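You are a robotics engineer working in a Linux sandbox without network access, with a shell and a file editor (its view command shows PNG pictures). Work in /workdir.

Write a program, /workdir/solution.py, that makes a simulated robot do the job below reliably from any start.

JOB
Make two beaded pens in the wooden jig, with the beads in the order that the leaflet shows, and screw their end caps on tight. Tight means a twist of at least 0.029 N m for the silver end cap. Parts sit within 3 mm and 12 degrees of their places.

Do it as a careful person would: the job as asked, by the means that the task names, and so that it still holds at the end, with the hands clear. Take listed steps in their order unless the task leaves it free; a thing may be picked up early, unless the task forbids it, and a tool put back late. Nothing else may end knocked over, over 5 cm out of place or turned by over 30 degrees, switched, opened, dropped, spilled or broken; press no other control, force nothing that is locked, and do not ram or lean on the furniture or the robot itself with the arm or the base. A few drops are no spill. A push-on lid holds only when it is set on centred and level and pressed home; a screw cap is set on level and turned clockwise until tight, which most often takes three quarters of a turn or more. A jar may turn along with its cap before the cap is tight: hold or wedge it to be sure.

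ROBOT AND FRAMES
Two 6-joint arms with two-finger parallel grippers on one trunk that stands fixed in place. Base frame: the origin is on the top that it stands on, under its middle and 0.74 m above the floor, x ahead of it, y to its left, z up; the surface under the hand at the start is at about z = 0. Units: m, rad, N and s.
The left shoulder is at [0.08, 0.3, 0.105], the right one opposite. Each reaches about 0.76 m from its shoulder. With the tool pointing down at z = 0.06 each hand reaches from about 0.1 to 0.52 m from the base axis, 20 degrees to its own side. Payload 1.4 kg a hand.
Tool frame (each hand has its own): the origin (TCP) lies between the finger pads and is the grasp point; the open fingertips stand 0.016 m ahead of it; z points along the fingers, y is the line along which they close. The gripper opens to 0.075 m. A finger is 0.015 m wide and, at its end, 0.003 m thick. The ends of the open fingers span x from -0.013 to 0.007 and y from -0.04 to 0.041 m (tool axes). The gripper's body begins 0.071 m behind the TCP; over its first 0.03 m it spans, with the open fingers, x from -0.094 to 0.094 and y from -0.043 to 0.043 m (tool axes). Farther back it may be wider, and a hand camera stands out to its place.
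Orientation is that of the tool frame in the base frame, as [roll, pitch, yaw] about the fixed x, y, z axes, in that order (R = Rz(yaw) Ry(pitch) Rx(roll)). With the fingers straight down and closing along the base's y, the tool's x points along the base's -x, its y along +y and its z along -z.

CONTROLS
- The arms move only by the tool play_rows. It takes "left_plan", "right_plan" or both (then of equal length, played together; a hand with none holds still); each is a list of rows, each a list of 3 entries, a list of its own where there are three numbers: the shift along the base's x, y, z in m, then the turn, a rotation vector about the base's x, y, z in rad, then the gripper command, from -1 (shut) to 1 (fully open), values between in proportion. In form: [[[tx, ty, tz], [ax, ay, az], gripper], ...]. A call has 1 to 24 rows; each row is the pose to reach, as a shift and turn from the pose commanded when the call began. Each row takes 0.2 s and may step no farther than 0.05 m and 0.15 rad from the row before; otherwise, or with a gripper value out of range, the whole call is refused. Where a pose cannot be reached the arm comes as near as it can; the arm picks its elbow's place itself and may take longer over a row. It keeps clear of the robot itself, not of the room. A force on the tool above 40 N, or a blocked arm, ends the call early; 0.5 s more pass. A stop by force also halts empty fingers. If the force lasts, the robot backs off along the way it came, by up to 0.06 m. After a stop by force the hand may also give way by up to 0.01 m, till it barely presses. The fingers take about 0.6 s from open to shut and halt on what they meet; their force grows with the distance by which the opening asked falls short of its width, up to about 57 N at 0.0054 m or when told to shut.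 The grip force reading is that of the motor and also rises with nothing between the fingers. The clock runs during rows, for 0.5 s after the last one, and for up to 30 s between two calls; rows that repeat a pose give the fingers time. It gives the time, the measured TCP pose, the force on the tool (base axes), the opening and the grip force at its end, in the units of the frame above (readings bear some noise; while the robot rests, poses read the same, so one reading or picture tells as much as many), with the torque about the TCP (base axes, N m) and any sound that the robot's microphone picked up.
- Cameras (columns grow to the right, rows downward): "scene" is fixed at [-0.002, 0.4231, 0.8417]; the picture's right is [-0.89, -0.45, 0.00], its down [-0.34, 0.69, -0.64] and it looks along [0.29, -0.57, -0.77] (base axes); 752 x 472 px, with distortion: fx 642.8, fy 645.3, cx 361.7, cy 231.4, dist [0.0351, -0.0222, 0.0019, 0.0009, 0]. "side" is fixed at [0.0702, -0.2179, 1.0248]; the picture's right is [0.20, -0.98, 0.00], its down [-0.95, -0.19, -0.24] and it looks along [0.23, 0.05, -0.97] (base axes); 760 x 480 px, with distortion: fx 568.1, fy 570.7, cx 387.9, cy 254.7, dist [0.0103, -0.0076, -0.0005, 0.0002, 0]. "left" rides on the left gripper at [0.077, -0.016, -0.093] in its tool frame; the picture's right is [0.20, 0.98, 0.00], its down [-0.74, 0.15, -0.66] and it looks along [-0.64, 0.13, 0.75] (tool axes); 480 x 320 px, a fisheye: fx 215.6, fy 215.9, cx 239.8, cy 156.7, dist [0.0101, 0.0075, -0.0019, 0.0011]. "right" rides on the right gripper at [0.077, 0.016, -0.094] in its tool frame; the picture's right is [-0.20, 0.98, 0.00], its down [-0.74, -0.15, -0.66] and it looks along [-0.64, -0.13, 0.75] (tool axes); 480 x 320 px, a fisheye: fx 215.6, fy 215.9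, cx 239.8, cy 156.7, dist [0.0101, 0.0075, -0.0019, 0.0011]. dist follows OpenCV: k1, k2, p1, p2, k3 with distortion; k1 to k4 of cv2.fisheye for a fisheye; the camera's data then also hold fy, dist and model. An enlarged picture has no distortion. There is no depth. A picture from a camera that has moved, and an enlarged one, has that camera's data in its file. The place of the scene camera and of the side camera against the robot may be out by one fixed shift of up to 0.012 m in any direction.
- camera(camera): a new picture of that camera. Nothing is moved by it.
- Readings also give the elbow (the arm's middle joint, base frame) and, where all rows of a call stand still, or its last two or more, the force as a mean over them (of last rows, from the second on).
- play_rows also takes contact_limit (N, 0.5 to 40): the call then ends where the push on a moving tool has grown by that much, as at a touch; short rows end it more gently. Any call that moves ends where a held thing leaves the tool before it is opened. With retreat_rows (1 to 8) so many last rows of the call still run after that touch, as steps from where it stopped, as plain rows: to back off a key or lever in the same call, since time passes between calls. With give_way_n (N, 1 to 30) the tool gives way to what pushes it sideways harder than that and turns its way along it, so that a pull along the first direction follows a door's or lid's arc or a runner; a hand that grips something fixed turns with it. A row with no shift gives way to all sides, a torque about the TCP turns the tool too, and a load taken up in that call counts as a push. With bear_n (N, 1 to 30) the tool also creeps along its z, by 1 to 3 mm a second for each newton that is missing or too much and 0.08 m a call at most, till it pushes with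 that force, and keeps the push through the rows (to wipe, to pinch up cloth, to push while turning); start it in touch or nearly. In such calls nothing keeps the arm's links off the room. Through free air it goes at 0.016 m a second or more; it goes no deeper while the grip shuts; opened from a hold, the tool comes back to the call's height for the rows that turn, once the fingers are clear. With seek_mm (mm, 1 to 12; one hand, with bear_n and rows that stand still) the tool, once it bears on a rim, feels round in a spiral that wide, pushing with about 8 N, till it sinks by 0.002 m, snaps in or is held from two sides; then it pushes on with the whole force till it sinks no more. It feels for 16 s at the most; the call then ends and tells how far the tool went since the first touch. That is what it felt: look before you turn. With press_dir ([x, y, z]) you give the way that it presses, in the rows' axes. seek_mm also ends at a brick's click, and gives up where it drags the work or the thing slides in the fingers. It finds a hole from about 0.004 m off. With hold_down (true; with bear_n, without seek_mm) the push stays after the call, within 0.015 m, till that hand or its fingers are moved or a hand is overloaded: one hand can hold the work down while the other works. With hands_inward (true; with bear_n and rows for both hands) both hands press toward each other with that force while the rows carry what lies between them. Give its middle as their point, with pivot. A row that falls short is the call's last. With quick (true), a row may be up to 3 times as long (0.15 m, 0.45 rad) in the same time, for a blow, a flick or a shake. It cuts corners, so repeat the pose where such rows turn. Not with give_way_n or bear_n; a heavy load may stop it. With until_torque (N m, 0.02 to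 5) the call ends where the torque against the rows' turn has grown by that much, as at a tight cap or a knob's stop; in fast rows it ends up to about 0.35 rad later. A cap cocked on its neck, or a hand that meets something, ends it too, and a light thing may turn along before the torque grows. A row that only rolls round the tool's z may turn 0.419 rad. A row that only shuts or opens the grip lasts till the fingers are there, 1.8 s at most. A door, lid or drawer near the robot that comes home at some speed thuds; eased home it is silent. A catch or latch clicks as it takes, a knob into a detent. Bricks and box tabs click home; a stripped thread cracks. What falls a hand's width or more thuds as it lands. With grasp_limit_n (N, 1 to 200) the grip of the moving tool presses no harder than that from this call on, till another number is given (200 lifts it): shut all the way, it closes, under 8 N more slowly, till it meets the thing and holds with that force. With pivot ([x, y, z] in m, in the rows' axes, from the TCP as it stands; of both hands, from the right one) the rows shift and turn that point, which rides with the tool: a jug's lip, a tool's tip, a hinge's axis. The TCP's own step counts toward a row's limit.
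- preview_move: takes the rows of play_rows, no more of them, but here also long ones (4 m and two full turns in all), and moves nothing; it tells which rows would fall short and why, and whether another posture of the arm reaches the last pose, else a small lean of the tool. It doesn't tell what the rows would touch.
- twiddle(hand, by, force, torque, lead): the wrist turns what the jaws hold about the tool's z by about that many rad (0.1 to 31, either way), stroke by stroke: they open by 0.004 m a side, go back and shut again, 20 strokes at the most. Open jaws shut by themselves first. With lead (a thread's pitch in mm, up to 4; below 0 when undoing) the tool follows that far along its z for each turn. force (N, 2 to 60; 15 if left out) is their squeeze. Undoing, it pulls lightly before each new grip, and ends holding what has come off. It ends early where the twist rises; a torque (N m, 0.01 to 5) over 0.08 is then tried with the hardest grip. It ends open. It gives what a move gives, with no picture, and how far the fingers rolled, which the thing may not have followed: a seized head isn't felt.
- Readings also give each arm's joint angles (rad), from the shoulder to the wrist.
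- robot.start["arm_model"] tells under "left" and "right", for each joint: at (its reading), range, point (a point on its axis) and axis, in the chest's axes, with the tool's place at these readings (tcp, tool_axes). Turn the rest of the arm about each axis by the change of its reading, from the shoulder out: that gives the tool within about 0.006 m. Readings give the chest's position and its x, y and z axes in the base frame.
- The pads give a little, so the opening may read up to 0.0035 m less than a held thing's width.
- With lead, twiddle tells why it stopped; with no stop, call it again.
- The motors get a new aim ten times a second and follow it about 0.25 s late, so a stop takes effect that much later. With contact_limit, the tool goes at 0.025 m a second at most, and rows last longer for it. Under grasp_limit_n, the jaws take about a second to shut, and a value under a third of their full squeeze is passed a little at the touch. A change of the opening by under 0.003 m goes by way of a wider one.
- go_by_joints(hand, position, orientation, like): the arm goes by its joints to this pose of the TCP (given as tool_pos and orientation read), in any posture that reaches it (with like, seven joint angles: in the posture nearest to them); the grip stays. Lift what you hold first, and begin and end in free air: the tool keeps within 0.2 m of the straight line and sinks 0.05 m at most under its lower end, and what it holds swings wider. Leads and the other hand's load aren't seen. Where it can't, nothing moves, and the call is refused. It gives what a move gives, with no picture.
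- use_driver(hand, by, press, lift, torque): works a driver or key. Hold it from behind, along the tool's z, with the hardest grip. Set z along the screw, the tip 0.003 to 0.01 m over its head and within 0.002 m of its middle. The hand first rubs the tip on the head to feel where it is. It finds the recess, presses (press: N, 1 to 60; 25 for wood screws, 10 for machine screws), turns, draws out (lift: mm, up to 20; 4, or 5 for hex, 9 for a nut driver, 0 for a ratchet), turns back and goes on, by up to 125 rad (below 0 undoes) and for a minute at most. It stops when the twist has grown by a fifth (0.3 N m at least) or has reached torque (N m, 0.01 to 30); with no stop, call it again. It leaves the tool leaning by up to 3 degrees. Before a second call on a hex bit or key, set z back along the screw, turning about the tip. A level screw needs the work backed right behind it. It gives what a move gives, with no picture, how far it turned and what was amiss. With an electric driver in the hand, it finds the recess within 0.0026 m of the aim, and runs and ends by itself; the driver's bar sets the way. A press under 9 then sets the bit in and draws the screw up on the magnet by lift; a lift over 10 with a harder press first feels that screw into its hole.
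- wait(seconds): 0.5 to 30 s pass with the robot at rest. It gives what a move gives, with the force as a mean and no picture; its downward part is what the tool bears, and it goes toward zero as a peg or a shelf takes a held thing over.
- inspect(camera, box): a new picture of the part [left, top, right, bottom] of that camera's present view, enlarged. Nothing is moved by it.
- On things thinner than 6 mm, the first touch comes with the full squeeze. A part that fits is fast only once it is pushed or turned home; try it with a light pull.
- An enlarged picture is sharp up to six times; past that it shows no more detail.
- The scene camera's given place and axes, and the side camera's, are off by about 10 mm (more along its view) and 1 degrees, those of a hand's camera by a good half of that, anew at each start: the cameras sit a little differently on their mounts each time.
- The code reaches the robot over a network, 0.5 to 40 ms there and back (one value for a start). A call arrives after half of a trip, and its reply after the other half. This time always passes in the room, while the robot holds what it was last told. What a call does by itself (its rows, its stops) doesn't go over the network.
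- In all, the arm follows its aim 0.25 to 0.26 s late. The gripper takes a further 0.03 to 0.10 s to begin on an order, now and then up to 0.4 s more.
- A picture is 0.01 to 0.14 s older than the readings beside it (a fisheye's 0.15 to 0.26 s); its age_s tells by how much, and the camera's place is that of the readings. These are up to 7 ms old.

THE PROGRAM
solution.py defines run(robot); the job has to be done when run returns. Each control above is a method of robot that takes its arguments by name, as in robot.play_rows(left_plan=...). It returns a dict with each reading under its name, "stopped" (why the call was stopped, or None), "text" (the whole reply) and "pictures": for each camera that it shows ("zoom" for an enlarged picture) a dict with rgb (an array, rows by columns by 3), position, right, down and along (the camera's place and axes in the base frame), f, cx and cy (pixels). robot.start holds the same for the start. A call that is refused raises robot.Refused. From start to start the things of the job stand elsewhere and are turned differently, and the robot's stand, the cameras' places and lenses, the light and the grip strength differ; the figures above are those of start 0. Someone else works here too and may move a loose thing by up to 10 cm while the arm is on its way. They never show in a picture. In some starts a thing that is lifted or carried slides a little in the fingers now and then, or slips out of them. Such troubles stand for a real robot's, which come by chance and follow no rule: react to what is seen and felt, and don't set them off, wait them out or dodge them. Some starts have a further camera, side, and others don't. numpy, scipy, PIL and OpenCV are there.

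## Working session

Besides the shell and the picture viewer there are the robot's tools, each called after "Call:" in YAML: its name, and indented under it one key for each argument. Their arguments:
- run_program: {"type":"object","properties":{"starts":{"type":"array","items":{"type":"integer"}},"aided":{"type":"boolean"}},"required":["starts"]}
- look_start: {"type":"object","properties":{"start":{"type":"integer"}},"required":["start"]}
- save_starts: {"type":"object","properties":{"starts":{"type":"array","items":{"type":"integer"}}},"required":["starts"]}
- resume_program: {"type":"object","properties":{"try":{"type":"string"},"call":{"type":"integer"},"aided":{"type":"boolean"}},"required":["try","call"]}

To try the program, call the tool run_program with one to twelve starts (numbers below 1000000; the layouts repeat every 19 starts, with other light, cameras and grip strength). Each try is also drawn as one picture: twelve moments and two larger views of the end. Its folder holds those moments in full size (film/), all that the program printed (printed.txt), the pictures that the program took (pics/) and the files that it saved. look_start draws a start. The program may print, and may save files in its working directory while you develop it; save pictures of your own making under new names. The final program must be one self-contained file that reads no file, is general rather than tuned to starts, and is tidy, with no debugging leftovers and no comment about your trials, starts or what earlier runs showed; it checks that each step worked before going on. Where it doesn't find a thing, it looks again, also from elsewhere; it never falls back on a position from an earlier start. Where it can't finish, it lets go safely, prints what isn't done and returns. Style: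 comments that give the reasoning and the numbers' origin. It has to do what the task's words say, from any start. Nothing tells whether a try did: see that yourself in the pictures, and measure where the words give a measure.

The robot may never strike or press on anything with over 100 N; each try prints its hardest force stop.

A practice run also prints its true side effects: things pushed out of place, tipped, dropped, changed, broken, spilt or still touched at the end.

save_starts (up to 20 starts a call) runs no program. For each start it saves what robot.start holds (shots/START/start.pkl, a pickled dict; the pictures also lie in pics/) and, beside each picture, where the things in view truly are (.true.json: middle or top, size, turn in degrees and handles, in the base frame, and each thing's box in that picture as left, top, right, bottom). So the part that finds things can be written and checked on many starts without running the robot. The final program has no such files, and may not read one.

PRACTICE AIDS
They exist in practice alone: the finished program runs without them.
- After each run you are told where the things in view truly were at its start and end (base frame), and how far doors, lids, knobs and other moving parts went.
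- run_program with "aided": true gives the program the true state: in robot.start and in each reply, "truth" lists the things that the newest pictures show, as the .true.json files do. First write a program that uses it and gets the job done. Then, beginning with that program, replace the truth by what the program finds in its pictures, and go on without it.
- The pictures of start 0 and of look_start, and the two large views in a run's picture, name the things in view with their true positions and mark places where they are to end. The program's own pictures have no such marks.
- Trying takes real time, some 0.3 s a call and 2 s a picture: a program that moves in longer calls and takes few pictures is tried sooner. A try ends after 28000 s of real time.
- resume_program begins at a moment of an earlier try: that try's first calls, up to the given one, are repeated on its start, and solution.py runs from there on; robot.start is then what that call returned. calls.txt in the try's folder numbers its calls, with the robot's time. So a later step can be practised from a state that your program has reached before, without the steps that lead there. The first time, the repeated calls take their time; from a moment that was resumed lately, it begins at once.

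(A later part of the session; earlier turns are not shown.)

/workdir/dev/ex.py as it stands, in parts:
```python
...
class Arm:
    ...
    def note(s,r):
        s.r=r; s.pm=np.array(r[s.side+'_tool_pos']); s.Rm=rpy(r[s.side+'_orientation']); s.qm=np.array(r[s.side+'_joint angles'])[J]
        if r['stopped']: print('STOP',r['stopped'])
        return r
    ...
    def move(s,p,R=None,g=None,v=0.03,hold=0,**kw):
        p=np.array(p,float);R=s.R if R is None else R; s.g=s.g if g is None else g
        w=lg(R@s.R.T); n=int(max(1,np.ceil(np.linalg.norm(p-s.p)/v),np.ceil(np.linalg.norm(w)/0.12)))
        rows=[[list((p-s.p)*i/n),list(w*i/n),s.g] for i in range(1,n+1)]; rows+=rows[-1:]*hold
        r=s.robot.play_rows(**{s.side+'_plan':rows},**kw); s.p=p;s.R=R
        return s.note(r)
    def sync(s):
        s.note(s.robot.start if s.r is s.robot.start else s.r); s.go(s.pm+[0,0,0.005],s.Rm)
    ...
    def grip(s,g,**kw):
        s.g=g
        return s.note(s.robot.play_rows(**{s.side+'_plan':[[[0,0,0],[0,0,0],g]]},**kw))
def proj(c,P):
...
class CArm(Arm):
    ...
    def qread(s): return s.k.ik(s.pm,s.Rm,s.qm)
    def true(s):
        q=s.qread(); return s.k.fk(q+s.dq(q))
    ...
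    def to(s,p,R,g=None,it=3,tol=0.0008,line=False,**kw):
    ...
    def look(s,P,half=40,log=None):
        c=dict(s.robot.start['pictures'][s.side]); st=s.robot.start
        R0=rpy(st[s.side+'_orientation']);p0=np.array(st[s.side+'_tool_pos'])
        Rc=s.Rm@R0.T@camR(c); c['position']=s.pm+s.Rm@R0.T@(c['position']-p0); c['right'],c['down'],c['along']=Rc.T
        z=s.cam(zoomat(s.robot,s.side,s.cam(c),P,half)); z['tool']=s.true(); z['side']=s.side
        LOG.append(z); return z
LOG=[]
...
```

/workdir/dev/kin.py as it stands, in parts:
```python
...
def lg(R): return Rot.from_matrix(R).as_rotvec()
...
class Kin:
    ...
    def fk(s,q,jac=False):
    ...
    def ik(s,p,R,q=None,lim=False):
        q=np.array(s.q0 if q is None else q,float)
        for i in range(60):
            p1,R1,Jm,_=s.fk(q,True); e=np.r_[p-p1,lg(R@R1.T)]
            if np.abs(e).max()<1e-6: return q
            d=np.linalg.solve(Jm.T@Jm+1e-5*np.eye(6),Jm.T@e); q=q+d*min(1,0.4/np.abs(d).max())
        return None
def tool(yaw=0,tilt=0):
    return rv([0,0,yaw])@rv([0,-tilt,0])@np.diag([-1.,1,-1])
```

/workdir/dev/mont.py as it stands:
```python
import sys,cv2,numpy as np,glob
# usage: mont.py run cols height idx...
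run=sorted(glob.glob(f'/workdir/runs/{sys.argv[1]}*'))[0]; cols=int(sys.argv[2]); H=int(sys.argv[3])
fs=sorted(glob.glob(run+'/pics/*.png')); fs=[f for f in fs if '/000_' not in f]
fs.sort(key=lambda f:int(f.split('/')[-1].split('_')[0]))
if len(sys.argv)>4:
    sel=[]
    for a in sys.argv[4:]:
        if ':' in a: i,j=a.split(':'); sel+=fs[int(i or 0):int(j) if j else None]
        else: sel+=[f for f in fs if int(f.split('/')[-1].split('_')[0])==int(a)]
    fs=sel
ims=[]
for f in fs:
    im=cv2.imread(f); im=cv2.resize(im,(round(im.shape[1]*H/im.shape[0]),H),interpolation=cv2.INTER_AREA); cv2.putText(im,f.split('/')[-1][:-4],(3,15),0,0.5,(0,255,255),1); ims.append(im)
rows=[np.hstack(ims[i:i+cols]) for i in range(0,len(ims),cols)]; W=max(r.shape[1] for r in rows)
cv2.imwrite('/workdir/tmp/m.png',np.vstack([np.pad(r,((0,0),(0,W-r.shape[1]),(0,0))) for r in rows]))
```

Call:
run_program:
  starts: [0]
  aided: true

```text
start 0: the program ran to its end; ended at 54 s after 59 calls; force stops 0; side effects: pen blank is still touched; picture: runs/009_start0/film.png
truly, at the start (base frame, m): pen blank middle [0.417, 0.09, 0.082], turned -85.0 degrees; purple round bead middle [0.346, 0.235, 0.008], turned 160.0 degrees; black daisy bead middle [0.25, -0.042, 0.009], turned -87.0 degrees; yellow drum bead middle [0.248, -0.083, 0.007], turned 98.0 degrees; pink round bead middle [0.093, 0.008, 0.007], turned 30.0 degrees; pen blank middle [0.421, 0.018, 0.082], turned -85.0 degrees; purple round bead middle [0.211, -0.092, 0.008], turned 100.0 degrees; black daisy bead middle [0.376, -0.259, 0.009], turned -11.0 degrees; yellow drum bead middle [0.272, -0.29, 0.017], turned 130.0 degrees; pink round bead middle [0.331, -0.459, 0.007], turned 139.0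 degrees; silver end cap middle [0.322, 0.072, 0.017], turned -45.0 degrees; silver end cap middle [0.425, -0.064, 0.007], turned 18.0 degrees; bearing cover middle [0.365, 0.3, 0.005], turned -87.0 degrees; bearing cover middle [0.365, 0.36, 0.005], turned -93.0 degrees; catch tray middle [0.48, 0.325, 0.009], turned -90.0 degrees; crank handle middle [0.237, 0.321, 0.009], turned -90.0 degrees
truly, at the end (base frame, m): pen blank middle [0.305, 0.002, 0.168], turned -88.0 degrees; purple round bead middle [0.346, 0.235, 0.008], turned 160.0 degrees; black daisy bead middle [0.25, -0.042, 0.009], turned -87.0 degrees; yellow drum bead middle [0.248, -0.083, 0.007], turned 98.0 degrees; pink round bead middle [0.093, 0.008, 0.007], turned 30.0 degrees; pen blank middle [0.421, 0.02, 0.082], turned -84.0 degrees; purple round bead middle [0.211, -0.092, 0.008], turned 100.0 degrees; black daisy bead middle [0.376, -0.259, 0.009], turned -11.0 degrees; yellow drum bead middle [0.272, -0.29, 0.017], turned 130.0 degrees; pink round bead middle [0.331, -0.459, 0.007], turned 139.0 degrees; silver end cap middle [0.322, 0.072, 0.017], turned -45.0 degrees; silver end cap middle [0.426, -0.062, 0.007], turned 19.0 degrees; pen blank rack middle [0.418, 0.055, 0.02], turned -84.0 degrees; bead board middle [0.305, 0.11, 0.008], turned -90.0 degrees; bead board middle [0.216, -0.304, 0.008], turned -112.0 degrees; leaflet middle [0.588, -0.069, 0.133], turned -92.0 degrees
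left at [223.  80. 162.] err [ 3. -0.  2.] [2.8, -0.7, 1.5] 0.0751
right at [260.  -91.1 148.9] err [-0.  -1.1 -1.1] [1.1, 1.0, -0.3] 0.0
right at [260.2 -89.9 149.1] err [ 0.2  0.1 -0.9] [1.1, 0.2, -0.5] 0.0383
right at [ 299.8 -100.2   92.8] err [-0.2 -0.2  2.8] [-3.3, -2.6, -0.5] 0.0748
right at [417.6 -65.1  97.8] err [-7.4 -1.1  1.3] [-4.0, -1.8, -1.8] 0.0297
right at [422.8 -65.1  14.3] err [-0.7 -0.8 -2.1] [-0.2, -0.8, 0.1] 0.0297
0.012 18.5
right at [424.9 -64.6 106.3] err [-0.1 -0.6 -0.2] [-3.3, -1.6, -1.6] 0.012
left at [219.1  79.9 158. ] err [-0.9 -0.1 -2. ] [-0.5, 0.4, -2.1] 0.0751
right at [245.8 -10.3 165.5] err [  5.8 -10.3  -4.5] [5.0, -0.4, 2.2] 0.012
right at [241.3   1.  168.6] err [ 1.3  1.  -1.4] [1.0, 1.0, 1.3] 0.012
right at [ 323.  -113.9  166.9] err [-2.   0.1  0.4] [-1.9, -0.9, -1.9] 0.012
right at [422.1 -62.7  89.7] err [-2.9  1.3  3.2] [0.3, 0.8, 0.4] 0.012
right at [422.9 -64.1  16.4] err [-0.5  0.3 -0.5] [0.3, 1.1, 0.7] 0.012
right at [423.4 -63.2 108.5] err [-1.6  0.8  2. ] [-2.5, -1.4, -1.4] 0.0301
right at [ 247.8 -245.6  150.7] err [-2.2  4.4  0.7] [0.8, 0.7, 1.8] 0.0301
left at [368.8 112.8 121.3] err [-2.7  1.6 -2.4] [-1.4, 0.3, 0.6] 0.0299
left at [416.2  89.9  80.4] err [ 2.4 -1.6  1.9] [0.2, 0.5, 0.5] 0.0299
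0.0099 26.3
left at [3.097e+02 3.000e-01 1.699e+02] err [-0.3  0.3 -0.1] [-0.2, 1.6, -2.8] 0.0098
right at [285.2 -70.8 152. ] err [ 0.2 -0.8  2. ] [-0.1, -0.3, 0.7] 0.0749
[{'name': 'pen blank', 'centre': [0.305, 0.002, 0.168], 'size': [0.013, 0.011, 0.153], 'yaw': -88.0, 'tilt': 1, 'foot_top_z': [0.092, 0.245]}, {'name': 'pen blank', 'centre': [0.421, 0.02, 0.082], 'size': [0.013, 0.011, 0.153], 'yaw': -84.0, 'tilt': 0, 'foot_top_z': [0.005, 0.158]}, {'name': 'pen blank rack', 'centre': [0.418, 0.055, 0.02], 'size': [0.13, 0.06, 0.04], 'yaw': -84.0, 'tilt': 0, 'foot_top_z': [0.0, 0.04]}]
```

```bash
cd /workdir; python3 dev/mont.py 009 6 320; tail -3 runs/009*/calls.txt
```

```text
57 54.4 s inspect
58 54.4 s inspect
59 54.4 s camera
```

View /workdir/tmp/m.png

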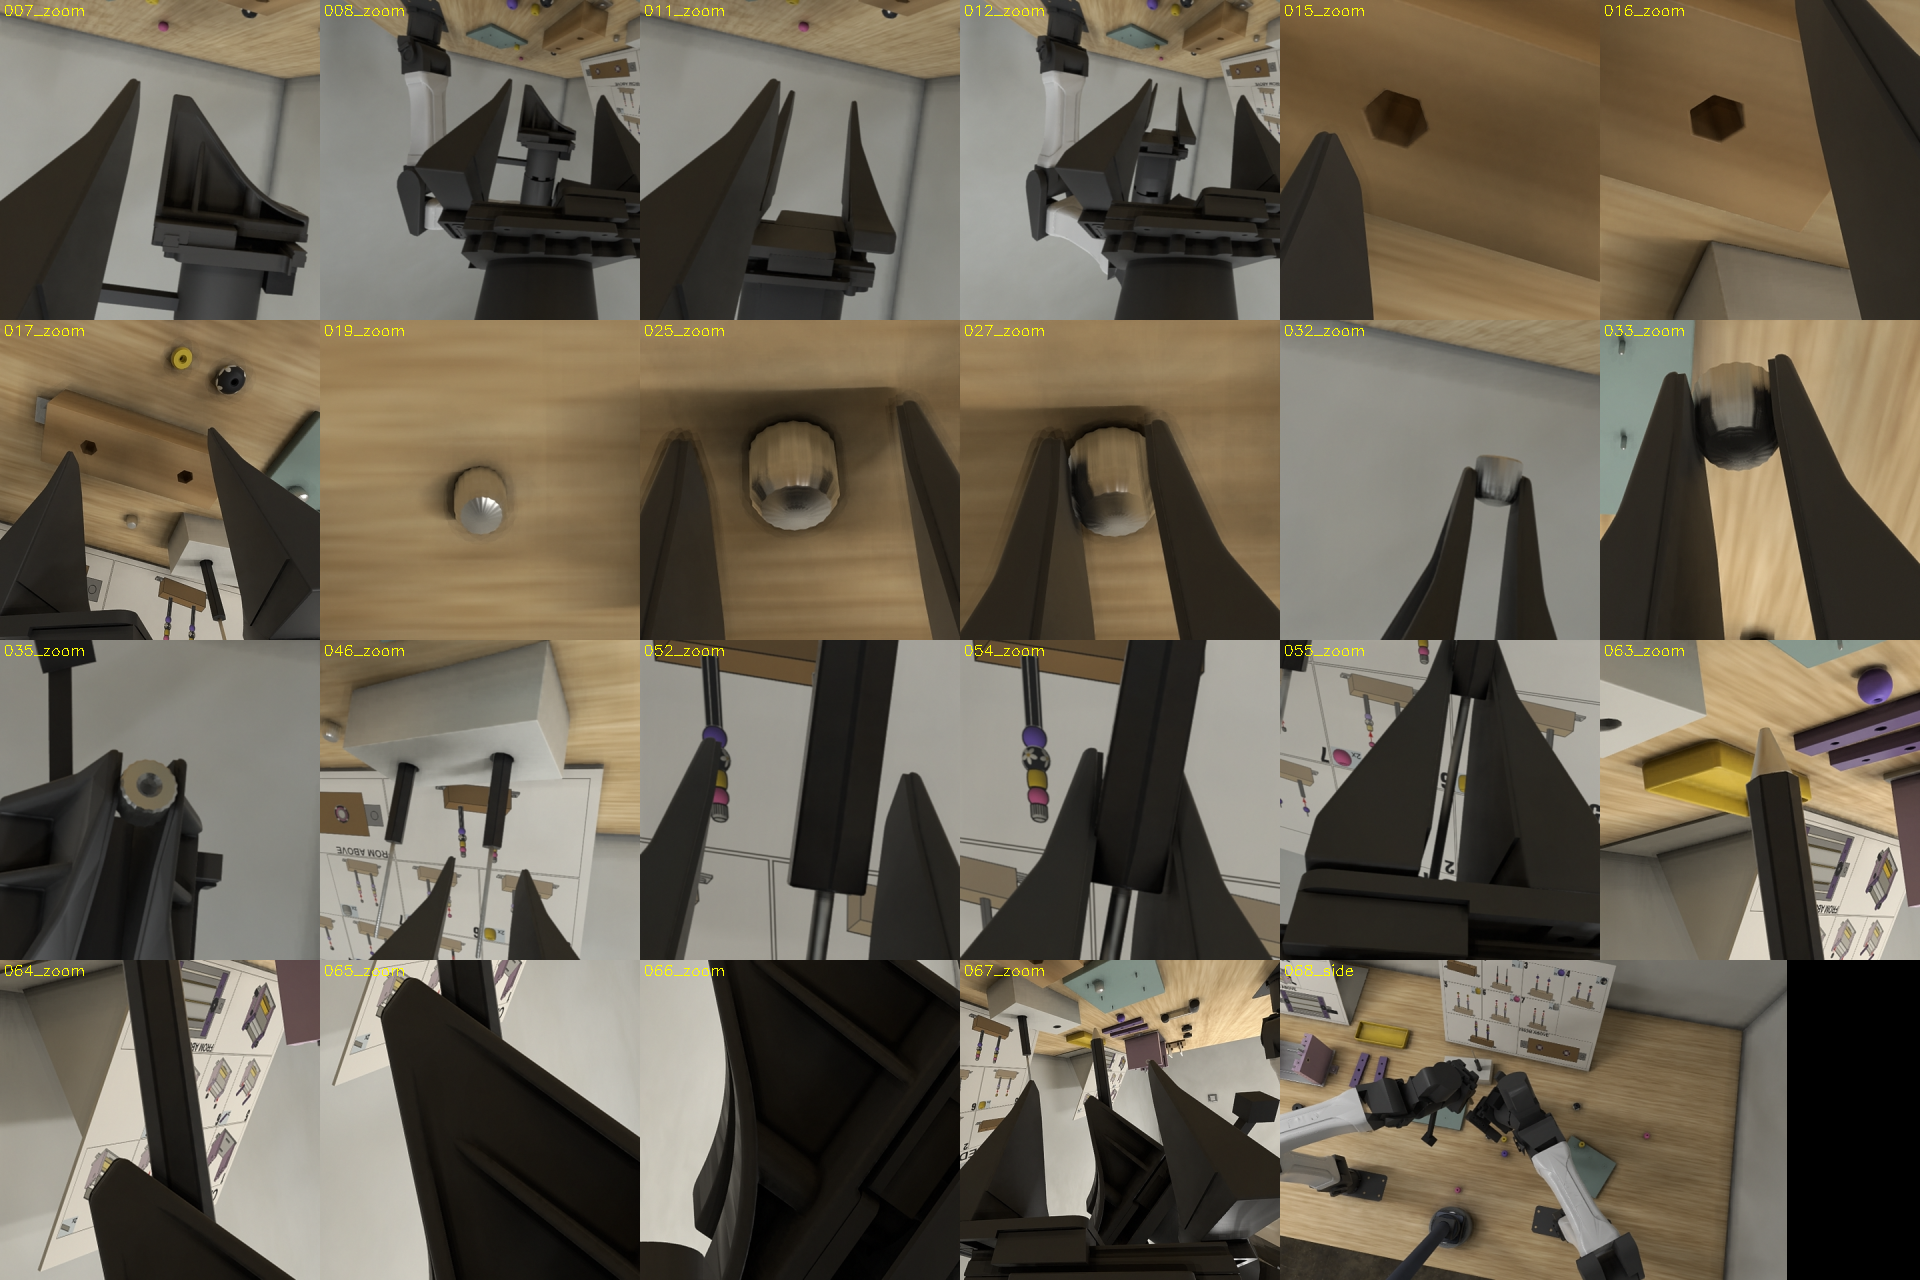

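```bash
cd /workdir; cat > dev/rect.py <<'E'
import sys,pickle; sys.path.insert(0,'/workdir/dev')
from ex import *
def rect(c,P,a,b,ra,rb,s,step=10,gain=1.0):
    A=np.arange(ra[0],ra[1],1/s);B=np.arange(rb[0],rb[1],1/s)
    G=np.array(P)+(A[None,:,None]*np.array(a)+B[:,None,None]*np.array(b))/1000
    uv=proj(c,G).astype(np.float32); im=cv2.remap(np.ascontiguousarray(c['rgb'][...,::-1]),uv[...,0],uv[...,1],cv2.INTER_CUBIC)
    im=(255*(im/255.)**(1/gain)).astype(np.uint8); o=im.copy()
    for x in range(int(np.ceil(ra[0]/step))*step,ra[1],step): cv2.line(o,(int((x-ra[0])*s),0),(int((x-ra[0])*s),9999),(0,255,0) if x else (0,0,255),1)
    for y in range(int(np.ceil(rb[0]/step))*step,rb[1],step): cv2.line(o,(0,int((y-rb[0])*s)),(9999,int((y-rb[0])*s)),(0,255,0) if y else (0,0,255),1)
    return cv2.addWeighted(im,0.7,o,0.3,0)
def side(c,P):
    d=np.array(P)-c['position']; a=np.cross(d,[0,0,1.]); return a/np.linalg.norm(a),[0,0,-1.]
def hs(ims):
    H=max(i.shape[0] for i in ims); return np.hstack([np.pad(i,((0,H-i.shape[0]),(0,6),(0,0))) for i in ims])
if __name__=='__main__':
    s,L=pickle.load(open('runs/009_start0/log.pkl','rb'))
    Rt=tool(0.3,0);P=[0.26,-0.0911,0.1489]
    ims=[rect(L[0],P,Rt[:,0],Rt[:,2],(-100,30),(-120,25),4,10,1.6),rect(L[1],P,Rt[:,0],Rt[:,2],(-130,110),(-290,25),2,20,1.6)]
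    Rt=tool(1.9,0);P=[0.2602,-0.0899,0.1491]
    ims+=[rect(L[2],P,Rt[:,1],Rt[:,2],(-60,60),(-120,25),4,10,1.6)]
    cv2.imwrite('tmp/a.png',hs(ims))
    ims=[rect(L[4],[0.335,-0.12,0.04],[0,-1,0],[-1,0,0],(-12,12),(-12,12),16,2),rect(L[5],[0.335,-0.04,0.04],[0,-1,0],[-1,0,0],(-12,12),(-12,12),16,2),rect(L[6],[0.335,-0.08,0.04],[0,-1,0],[-1,0,0],(-100,100),(-40,40),4,10)]
    P=[0.305,0.002,0.092]; c=L[17]
    im2=[rect(c,P,*side(c,P),(-12,12),(-25,5),16,2,1.5)]
    P=[0.417,0.09,0.08]; c=L[13]; im2+=[rect(c,P,*side(c,P),(-15,15),(-85,45),4,5,1.5)]
    P=[0.4162+0.003,0.089,0.08]; c=L[14]; im2+=[rect(c,P,*side(c,P),(-12,12),(-20,10),16,2,1.5)]
    P=[0.2413,0.001,0.1686]+tool(1.7,1.3)[:,2]*0.016; c=L[12]; im2+=[rect(c,P,*side(c,P),(-12,12),(-15,15),16,2,1.2)]
    a=hs(ims);b=hs(im2);W=max(a.shape[1],b.shape[1])
    cv2.imwrite('tmp/b.png',np.vstack([np.pad(x,((0,0),(0,W-x.shape[1]),(0,0))) for x in (a,b)]))
E
python3 dev/rect.py
```

```text
(no output)
```

View /workdir/tmp/a.png

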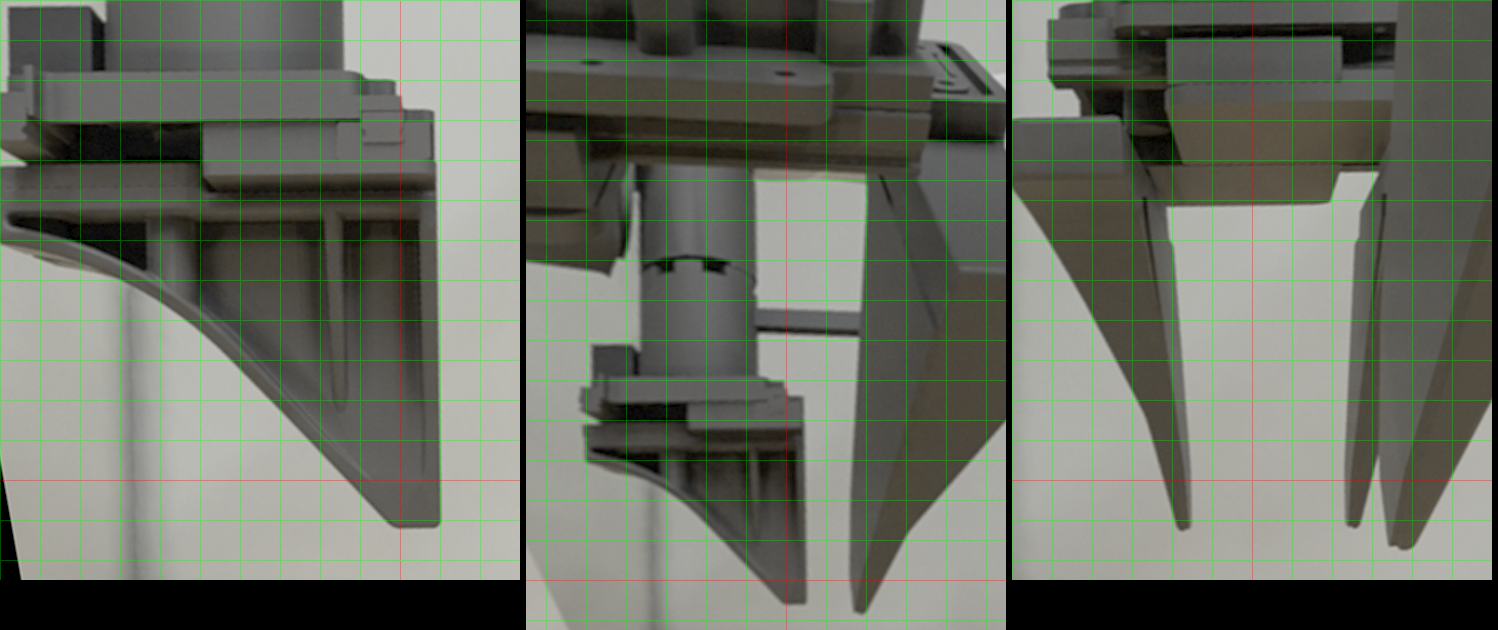

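View /workdir/tmp/b.png

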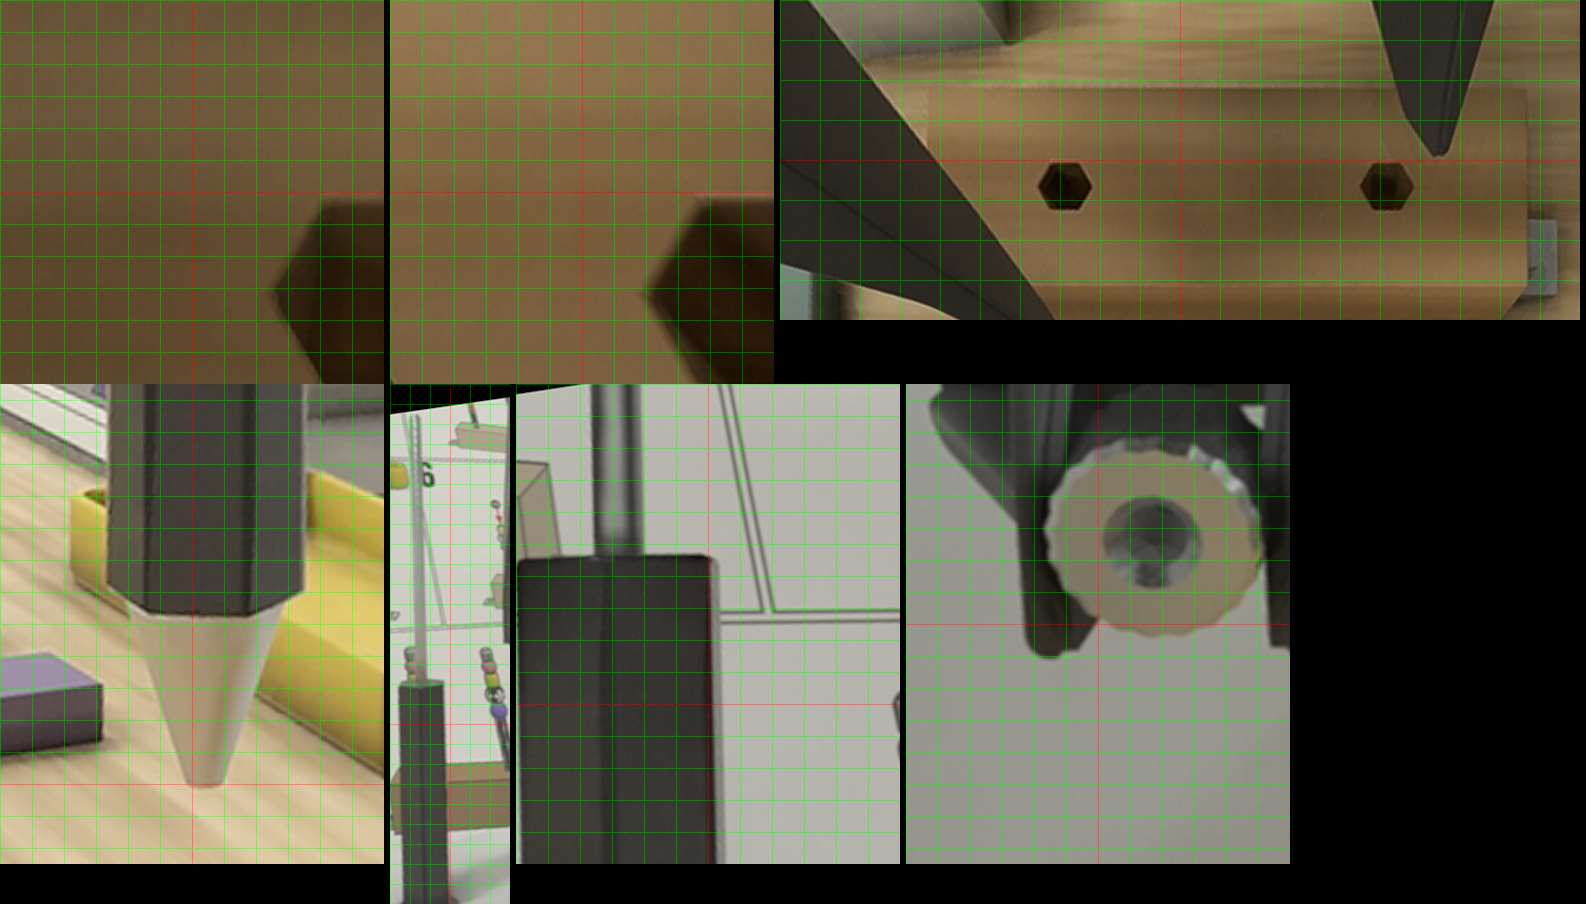

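```bash
cd /workdir
cat > solution.py <<'E'
import sys,pickle; sys.path.insert(0,'/workdir/dev')
from ex import *
def tr(robot,A,name,near):
    ts=[t for t in robot.camera(camera=A.side)['truth'] if t['name'].startswith(name) and 'rack' not in t['name']]
    ts.sort(key=lambda t:np.linalg.norm(np.array(t['centre'])-near)); t=ts[0]
    print('   ',name,t['centre'],t['yaw'],t['tilt'],t['foot_top_z']); return np.array(t['centre'])
def run(robot):
  try:
    L=CArm(robot,'left');R=CArm(robot,'right')
    L.sync();R.sync()
    P=np.array([0.417,0.09,0.075]); Rt=tool(np.radians(5-30),0.8)
    L.to(P-Rt[:,2]*0.15,Rt,g=-0.2,it=0)
    L.to(P-Rt[:,2]*0.005,Rt,line=True)
    L.grip(-1,grasp_limit_n=25)
    L.move(L.p+[0,0,0.07],v=0.01)
    H=np.array([0.3285,-0.051,0.04]); Rt=tool(np.radians(-28),0.8)
    L.to(H+[0,0,0.095],Rt); c=tr(robot,L,'pen',H)
    off=c-L.true()[0]; print('off',off)
    R.to([0.26,-0.16,0.10],tool(1.0,0.6),g=1,it=0)
    L.to(H+[0,0,0.0765-0.005]-off,Rt,line=True,v=0.01); c=tr(robot,L,'pen',H); R.look(H,60)
    for i in range(5):
        L.move(L.p+[0,0,-0.008],v=0.004); print(L.true()[0],L.r['left_contact_force'],L.r['text'].count('sound'),[k for k in L.r if not k.startswith(('left','right','chest'))]); tr(robot,L,'pen',H)
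    R.look(H,60)
    L.move(L.p+[0,0,0.004]); L.grip(-0.3); tr(robot,L,'pen',H)
    L.move(L.p-Rt[:,2]*0.1); c=tr(robot,L,'pen',H)
    L.to([0.26,0.04,0.16],tool(-0.9,0.87),g=1,it=0)
    for name,P,a in (('purple',[0.211,-0.092,0.0075],0.6),('black',[0.376,-0.259,0.009],0.5),('yellow',[0.248,-0.083,0.007],0.2)):
        c=tr(robot,L,'pen',H); tip=c+[0,0,0.0765]
        tip[:2]=H[:2]+(c[:2]-H[:2])*2.3
        P=np.array(P); Rt=tool(a,0.35)
        R.to(P+[0,0,0.1],Rt,g=-0.1,it=0)
        R.to(P-Rt[:,2]*0.010,Rt,line=True,v=0.015)
        R.grip(-1,grasp_limit_n=15)
        R.to(P+[0,0,0.19],Rt,line=True,it=0)
        Rt=tool(0.75,0.35)
        R.to(tip+[0,0,0.03],Rt); b=tr(robot,R,name,tip); off=b-R.true()[0]
        R.to(tip+[0,0,0.012]-off,Rt,line=True,it=4,tol=0.0006); tr(robot,R,name,tip); R.look(tip); L.look(tip)
        for i in range(3):
            R.move(R.p+[0,0,-0.007],v=0.004); print(R.true()[0],R.r['right_contact_force']); tr(robot,R,name,tip)
        R.look(tip); L.look(tip)
        R.grip(-0.2); print([k for k in R.r if not k.startswith(('left','right','chest'))]); tr(robot,R,name,tip)
        R.move(R.p+[0,0,0.04]); R.to([0.24,-0.15,0.19],Rt,it=0); L.look(tip-[0,0,0.03],80)
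    tr(robot,L,'pen',H)
  finally:
    pickle.dump((robot.start,LOG),open('log.pkl','wb'))
E
```

```text
(no output)
```

Call:
run_program:
  starts: [0]
  aided: true

```text
start 0: the program crashed; ended at 39 s after 46 calls; force stops 0; side effects: pen bead is still touched; picture: runs/010_start0/film.png
truly, at the start (base frame, m): pen blank middle [0.417, 0.09, 0.082], turned -85.0 degrees; purple round bead middle [0.346, 0.235, 0.008], turned 160.0 degrees; black daisy bead middle [0.25, -0.042, 0.009], turned -87.0 degrees; yellow drum bead middle [0.248, -0.083, 0.007], turned 98.0 degrees; pink round bead middle [0.093, 0.008, 0.007], turned 30.0 degrees; pen blank middle [0.421, 0.018, 0.082], turned -85.0 degrees; purple round bead middle [0.211, -0.092, 0.008], turned 100.0 degrees; black daisy bead middle [0.376, -0.259, 0.009], turned -11.0 degrees; yellow drum bead middle [0.272, -0.29, 0.017], turned 130.0 degrees; pink round bead middle [0.331, -0.459, 0.007], turned 139.0 degrees; silver end cap middle [0.322, 0.072, 0.017], turned -45.0 degrees; silver end cap middle [0.425, -0.064, 0.007], turned 18.0 degrees; bearing cover middle [0.365, 0.3, 0.005], turned -87.0 degrees; bearing cover middle [0.365, 0.36, 0.005], turned -93.0 degrees; catch tray middle [0.48, 0.325, 0.009], turned -90.0 degrees; crank handle middle [0.237, 0.321, 0.009], turned -90.0 degrees
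truly, at the end (base frame, m): pen blank middle [0.419, -0.074, 0.006], turned 46.0 degrees; purple round bead middle [0.346, 0.235, 0.008], turned 160.0 degrees; black daisy bead middle [0.25, -0.042, 0.009], turned -87.0 degrees; yellow drum bead middle [0.248, -0.083, 0.007], turned 98.0 degrees; pink round bead middle [0.093, 0.008, 0.007], turned 30.0 degrees; pen blank middle [0.421, 0.02, 0.082], turned -84.0 degrees; purple round bead middle [0.206, -0.092, 0.189], turned 101.0 degrees; black daisy bead middle [0.376, -0.259, 0.009], turned -11.0 degrees; yellow drum bead middle [0.272, -0.29, 0.017], turned 130.0 degrees; pink round bead middle [0.331, -0.459, 0.007], turned 139.0 degrees; silver end cap middle [0.322, 0.072, 0.017], turned -45.0 degrees; silver end cap middle [0.428, -0.06, 0.007], turned 17.0 degrees; bead board middle [0.305, 0.11, 0.008], turned -90.0 degrees; pen blank rack middle [0.417, 0.055, 0.02], turned -84.0 degrees; bead board middle [0.216, -0.304, 0.008], turned -112.0 degrees; crank handle middle [0.237, 0.321, 0.009], turned -90.0 degrees
n [0.325, -0.051, 0.136] -87.0 1 [0.059, 0.212]
off [-0.00403411  0.00132204  0.0006615 ]
right at [ 261.  -160.1   99.9] err [ 1.  -0.1 -0.1] [2.6, 0.8, 0.6] 0.0748
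left at [332.2 -52.6 110.3] err [-0.3 -0.3 -0.6] [-2.0, -0.5, 1.8] 0.0102
    pen [0.328, -0.052, 0.111] -88.0 1 [0.034, 0.188]
[ 0.33225979 -0.05271605  0.1057527 ] [-1.1, 1.4, 3.6] 0 ['stopped', 'text', 'time', 'truth', 'pictures']
    pen [0.329, -0.052, 0.107] -88.0 3 [0.03, 0.184]
[ 0.33720803 -0.05531455  0.10514058] [-0.5, 0.4, 3.9] 0 ['stopped', 'text', 'time', 'truth', 'pictures']
    pen [0.334, -0.055, 0.107] -89.0 8 [0.03, 0.184]
[ 0.34044769 -0.05779153  0.10384798] [-0.8, 0.8, 4.7] 0 ['stopped', 'text', 'time', 'truth', 'pictures']
    pen [0.338, -0.057, 0.106] -90.0 13 [0.03, 0.183]
[ 0.34462802 -0.06138227  0.10215149] [0.6, 1.7, 6.5] 0 ['stopped', 'text', 'time', 'truth', 'pictures']
    pen [0.344, -0.06, 0.105] -91.0 18 [0.03, 0.18]
[ 0.34886367 -0.06337616  0.10013547] [-0.3, 0.2, 6.2] 0 ['stopped', 'text', 'time', 'truth', 'pictures']
    pen [0.349, -0.062, 0.104] -91.0 23 [0.03, 0.177]
    pen [0.417, -0.076, 0.006] 46.0 90 [-0.001, 0.014]
    pen [0.419, -0.074, 0.006] 46.0 90 [0.0, 0.011]
left at [258.7  40.2 161. ] err [-1.3  0.2  1. ] [0.3, -2.2, 0.9] 0.0752
    pen [0.419, -0.074, 0.006] 46.0 90 [0.0, 0.011]
right at [208.4 -94.1 105.6] err [-2.6 -2.1 -1.9] [0.0, -1.1, -1.5] 0.0338
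right at [208.  -95.   16.3] err [-0.2 -1.1 -0.6] [0.4, -0.1, 0.5] 0.0338
right at [209.4 -96.9 197.7] err [-1.6 -4.9  0.2] [-1.7, -0.6, -1.7] 0.0165
Traceback (most recent call last):
  File "solution.py", line 36, in run
    R.to(tip+[0,0,0.03],Rt); b=tr(robot,R,name,tip); off=b-R.true()[0]
    ~~~~^^^^^^^^^^^^^^^^^^^
  File "/workdir/dev/ex.py", line 63, in to
    q=s.qfor(p,R)
  File "/workdir/dev/ex.py", line 61, in qfor
    q=s.k.ik(np.array(p,float),R,s.qm); return q-s.dq(q)
                                                 ~~~~^^^
  File "/workdir/dev/ex.py", line 54, in dq
    c=CAL[s.side]; p,R,Jm,P=s.k.fk(q,True); cg=p+R@[-0.04,0,-0.12]
                            ~~~~~~^^^^^^^^
  File "/workdir/dev/kin.py", line 18, in fk
    Ri=rv(s.ax[i]*(q[i]-s.q0[i])); t=t+R@(s.pt[i]-Ri@s.pt[i]); R=R@Ri
                   ~^^^
TypeError: 'NoneType' object is not subscriptable
```

```bash
cd /workdir; cat runs/010*/calls.txt | head -24 | tr '\n' ';'; python3 - <<'E'
import sys; sys.path.insert(0,'dev')
from rect import *
s,L=pickle.load(open('runs/010_start0/log.pkl','rb'))
s,L9=pickle.load(open('runs/009_start0/log.pkl','rb'))
ims=[L[0]['rgb'][::-1,::-1,::-1],rect(L[0],[0.3285,-0.051,0.04],[0,-1,0],[-1,0,0],(-12,12),(-12,12),16,2,1.5),rect(L9[5],[0.3285,-0.051,0.04],[0,-1,0],[-1,0,0],(-12,12),(-12,12),16,2,1.5),rect(L9[4],[0.3285,-0.131,0.04],[0,-1,0],[-1,0,0],(-12,12),(-12,12),16,2,1.5)]
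cv2.imwrite('tmp/a.png',hs(ims))
# stiffness from free-air log
s,log=pickle.load(open('runs/004_start0/log.pkl','rb')); k=Kin(s,'right'); A=[];B=[]
for n,q,r in log:
    qm=np.array(r['right_joint angles'])[J]; _,_,Jm,_=k.fk(qm,True); A.append(q-qm); B.append(Jm.T@np.r_[r['right_contact_force'],r['right_torque']])
A=np.array(A);B=np.array(B)
print([ (np.polyfit(A[:,j],B[:,j],1).round(2), np.corrcoef(A[:,j],B[:,j])[0,1].round(2)) for j in range(6)])
E
```

```text
1 0.8 s go_by_joints;2 1.5 s go_by_joints;3 3.6 s play_rows;4 5.1 s play_rows;5 5.8 s play_rows;6 6.5 s play_rows;7 7.2 s play_rows;8 8.9 s play_rows;9 11.0 s play_rows;10 12.4 s play_rows;11 13.1 s play_rows;12 13.8 s play_rows;13 14.5 s play_rows;14 14.5 s camera;15 16.8 s play_rows;16 18.0 s play_rows;17 18.7 s play_rows;18 19.4 s play_rows;19 20.1 s play_rows;20 20.1 s camera;21 20.1 s inspect;22 21.2 s play_rows;23 21.3 s camera;24 22.4 s play_rows;[(array([-10.36,  -0.03]), np.float64(-0.36)), (array([-19.86,   0.05]), np.float64(-0.62)), (array([-35.59,  -0.12]), np.float64(-0.63)), (array([-6.02, -0.01]), np.float64(-0.13)), (array([3.57, 0.01]), np.float64(0.27)), (array([-3.  , -0.01]), np.float64(-0.45))]
```

View /workdir/tmp/a.png

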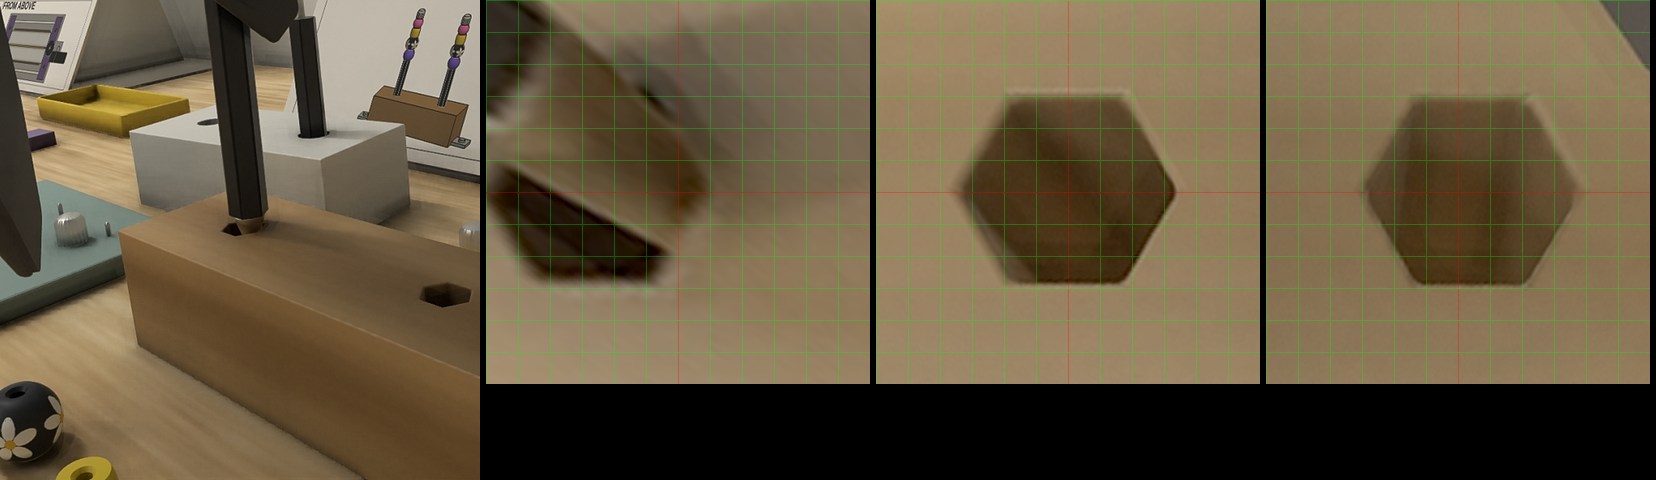

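```bash
cd /workdir
cat > solution.py <<'E'
import sys,pickle; sys.path.insert(0,'/workdir/dev')
from ex import *
def seq(A,qs):
    T=[A.k.fk(q) for q in qs]
    A.note(A.robot.play_rows(**{A.side+'_plan':[[list(p-A.p),list(lg(R@A.R.T)),A.g] for p,R in T]})); A.p,A.R=T[-1]
    return A.qread()
def run(robot):
    R=CArm(robot,'right'); R.sync(); rng=np.random.default_rng(0); out=[]
    R.to([0.33,-0.1,0.17],tool(0.65,0.4),it=0); q0=R.k.ik(R.p,R.R,R.qm)
    sg=np.array([1,1,1,-1,1,1])
    for name,s,n in (('s15',.015,1),('s25',.025,1),('s40',.04,1),('s40/2',.04,2)):
        for i in range(12):
            c=q0+rng.uniform(-.003,.003,6)
            q=seq(R,[c-s*sg]*3+[c-s*sg*(1-(k+1)/n) for k in range(n)]+[c]); out.append((name,c-q0,q-q0))
    for i in range(12):
        c=q0+rng.uniform(-.003,.003,6)
        q=seq(R,[c+a*(-1)**k*sg for k,a in enumerate(np.linspace(.03,0,14))]); out.append(('dither',c-q0,q-q0))
    for j in range(6):
        q=R.qread()
        for d in (6,8,10,12,14,17,-6,-8,-10,-12,-14,-17,12,12,-12,-12):
            c=q.copy(); c[j]+=d/1000
            q1=seq(R,[q,c,c]); out.append((f'j{j} {d}',c-q,q1-q)); q=q1
    pickle.dump(out,open('log.pkl','wb'))
E
```

```text
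(no output)
```

Call:
run_program:
  starts: [0]

```text
start 0: the program ran to its end; ended at 224 s after 158 calls; force stops 0; side effects: none; picture: runs/011_start0/film.png
truly, at the start (base frame, m): pen blank middle [0.417, 0.09, 0.082], turned -85.0 degrees; purple round bead middle [0.346, 0.235, 0.008], turned 160.0 degrees; black daisy bead middle [0.25, -0.042, 0.009], turned -87.0 degrees; yellow drum bead middle [0.248, -0.083, 0.007], turned 98.0 degrees; pink round bead middle [0.093, 0.008, 0.007], turned 30.0 degrees; pen blank middle [0.421, 0.018, 0.082], turned -85.0 degrees; purple round bead middle [0.211, -0.092, 0.008], turned 100.0 degrees; black daisy bead middle [0.376, -0.259, 0.009], turned -11.0 degrees; yellow drum bead middle [0.272, -0.29, 0.017], turned 130.0 degrees; pink round bead middle [0.331, -0.459, 0.007], turned 139.0 degrees; silver end cap middle [0.322, 0.072, 0.017], turned -45.0 degrees; silver end cap middle [0.425, -0.064, 0.007], turned 18.0 degrees; bearing cover middle [0.365, 0.3, 0.005], turned -87.0 degrees; bearing cover middle [0.365, 0.36, 0.005], turned -93.0 degrees; catch tray middle [0.48, 0.325, 0.009], turned -90.0 degrees; crank handle middle [0.237, 0.321, 0.009], turned -90.0 degrees
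truly, at the end (base frame, m): pen blank middle [0.417, 0.09, 0.082], turned -85.0 degrees; purple round bead middle [0.346, 0.235, 0.008], turned 160.0 degrees; black daisy bead middle [0.25, -0.042, 0.009], turned -87.0 degrees; yellow drum bead middle [0.248, -0.083, 0.007], turned 98.0 degrees; pink round bead middle [0.093, 0.008, 0.007], turned 30.0 degrees; pen blank middle [0.421, 0.018, 0.082], turned -85.0 degrees; purple round bead middle [0.211, -0.092, 0.008], turned 100.0 degrees; black daisy bead middle [0.376, -0.259, 0.009], turned -11.0 degrees; yellow drum bead middle [0.272, -0.29, 0.017], turned 130.0 degrees; pink round bead middle [0.331, -0.459, 0.007], turned 139.0 degrees; silver end cap middle [0.322, 0.072, 0.017], turned -45.0 degrees; silver end cap middle [0.425, -0.064, 0.007], turned 18.0 degrees; bearing cover middle [0.365, 0.3, 0.005], turned -87.0 degrees; bearing cover middle [0.365, 0.36, 0.005], turned -93.0 degrees; catch tray middle [0.48, 0.325, 0.009], turned -90.0 degrees; crank handle middle [0.237, 0.321, 0.009], turned -90.0 degrees
right at [331.2 -99.5 170.3] err [1.2 0.5 0.3] [2.0, 0.8, 0.7] 0.0748
```

```bash
cd /workdir; python3 - <<'E'
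import pickle,numpy as np
np.set_printoptions(precision=1,suppress=True,linewidth=170)
o=pickle.load(open('runs/011_start0/log.pkl','rb'))
for n in ('s15','s25','s40','s40/2','dither'):
    e=np.array([q-c for m,c,q in o if m==n])*1000; print(n,'mean',e.mean(0),'sd',e.std(0))
for j in range(6):
    print(j,[(int(m.split()[1]),round(float(q[j]*1000),1)) for m,c,q in o if m.startswith(f'j{j}')])
    print('   others max',np.abs(np.array([q for m,c,q in o if m.startswith(f'j{j}')])).max(0)*1000)
E
```

```text
s15 mean [-3.9 -7.4 -0.2  2.8 -1.9 -3.4] sd [3.  2.7 4.7 3.9 2.9 3.1]
s25 mean [ -2.4 -10.7  -4.    4.4  -2.9  -1.1] sd [3.3 2.7 7.9 5.5 2.2 2.7]
s40 mean [ -5.8 -13.6   0.1   2.4  -4.6  -4.7] sd [2.4 4.6 6.1 3.9 1.7 4.2]
s40/2 mean [ -5.5 -10.4  -0.7   4.   -5.6  -5. ] sd [3.5 4.  7.2 4.6 2.1 2.9]
dither mean [-1.2  3.2  1.1  0.7 -1.2 -1. ] sd [1.5 3.5 3.7 3.5 1.7 2.6]
0 [(6, 1.7), (8, 5.6), (10, 6.0), (12, 8.5), (14, 9.7), (17, 14.1), (-6, -3.5), (-8, -4.4), (-10, -2.8), (-12, -6.4), (-14, -4.9), (-17, -8.3), (12, 10.6), (12, 9.4), (-12, -4.6), (-12, -5.9)]
   others max [14.1  2.3  2.5  2.2  2.6  2.4]
1 [(6, 2.7), (8, 3.0), (10, 1.8), (12, 6.5), (14, 3.7), (17, 10.6), (-6, -0.9), (-8, -0.2), (-10, 0.4), (-12, 0.1), (-14, -0.2), (-17, -0.3), (12, 0.1), (12, 7.1), (-12, -0.3), (-12, -0.1)]
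   others max [ 1.7 10.6  2.3  3.8  2.2  1.8]
2 [(6, 1.2), (8, 2.9), (10, 7.3), (12, 13.3), (14, 11.0), (17, 13.8), (-6, -0.2), (-8, 0.4), (-10, -0.4), (-12, -6.0), (-14, -4.6), (-17, -5.9), (12, 13.4), (12, 8.6), (-12, -6.6), (-12, -4.2)]
   others max [ 2.2  1.8 13.8  3.4  2.8  3.1]
3 [(6, 0.1), (8, 7.5), (10, 0.2), (12, 5.0), (14, 3.2), (17, 10.3), (-6, -0.9), (-8, -4.1), (-10, -6.2), (-12, -2.9), (-14, -3.3), (-17, -8.9), (12, 7.0), (12, 5.7), (-12, -5.2), (-12, -4.0)]
   others max [ 2.2  3.   4.7 10.3  2.5  2.9]
4 [(6, 1.3), (8, 3.6), (10, 4.3), (12, 2.4), (14, 5.4), (17, 10.1), (-6, -2.4), (-8, -4.7), (-10, -5.4), (-12, -1.4), (-14, -6.9), (-17, -12.5), (12, 6.7), (12, 4.0), (-12, -6.0), (-12, -0.3)]
   others max [ 3.   2.1  1.3  2.4 12.5  3.5]
5 [(6, -0.4), (8, 6.7), (10, 8.9), (12, 6.6), (14, 14.9), (17, 14.9), (-6, -3.2), (-8, -4.5), (-10, -7.2), (-12, -7.7), (-14, -5.3), (-17, -13.7), (12, 8.9), (12, 6.4), (-12, -5.0), (-12, -8.7)]
   others max [ 2.1  2.1  1.8  2.5  1.6 14.9]
```

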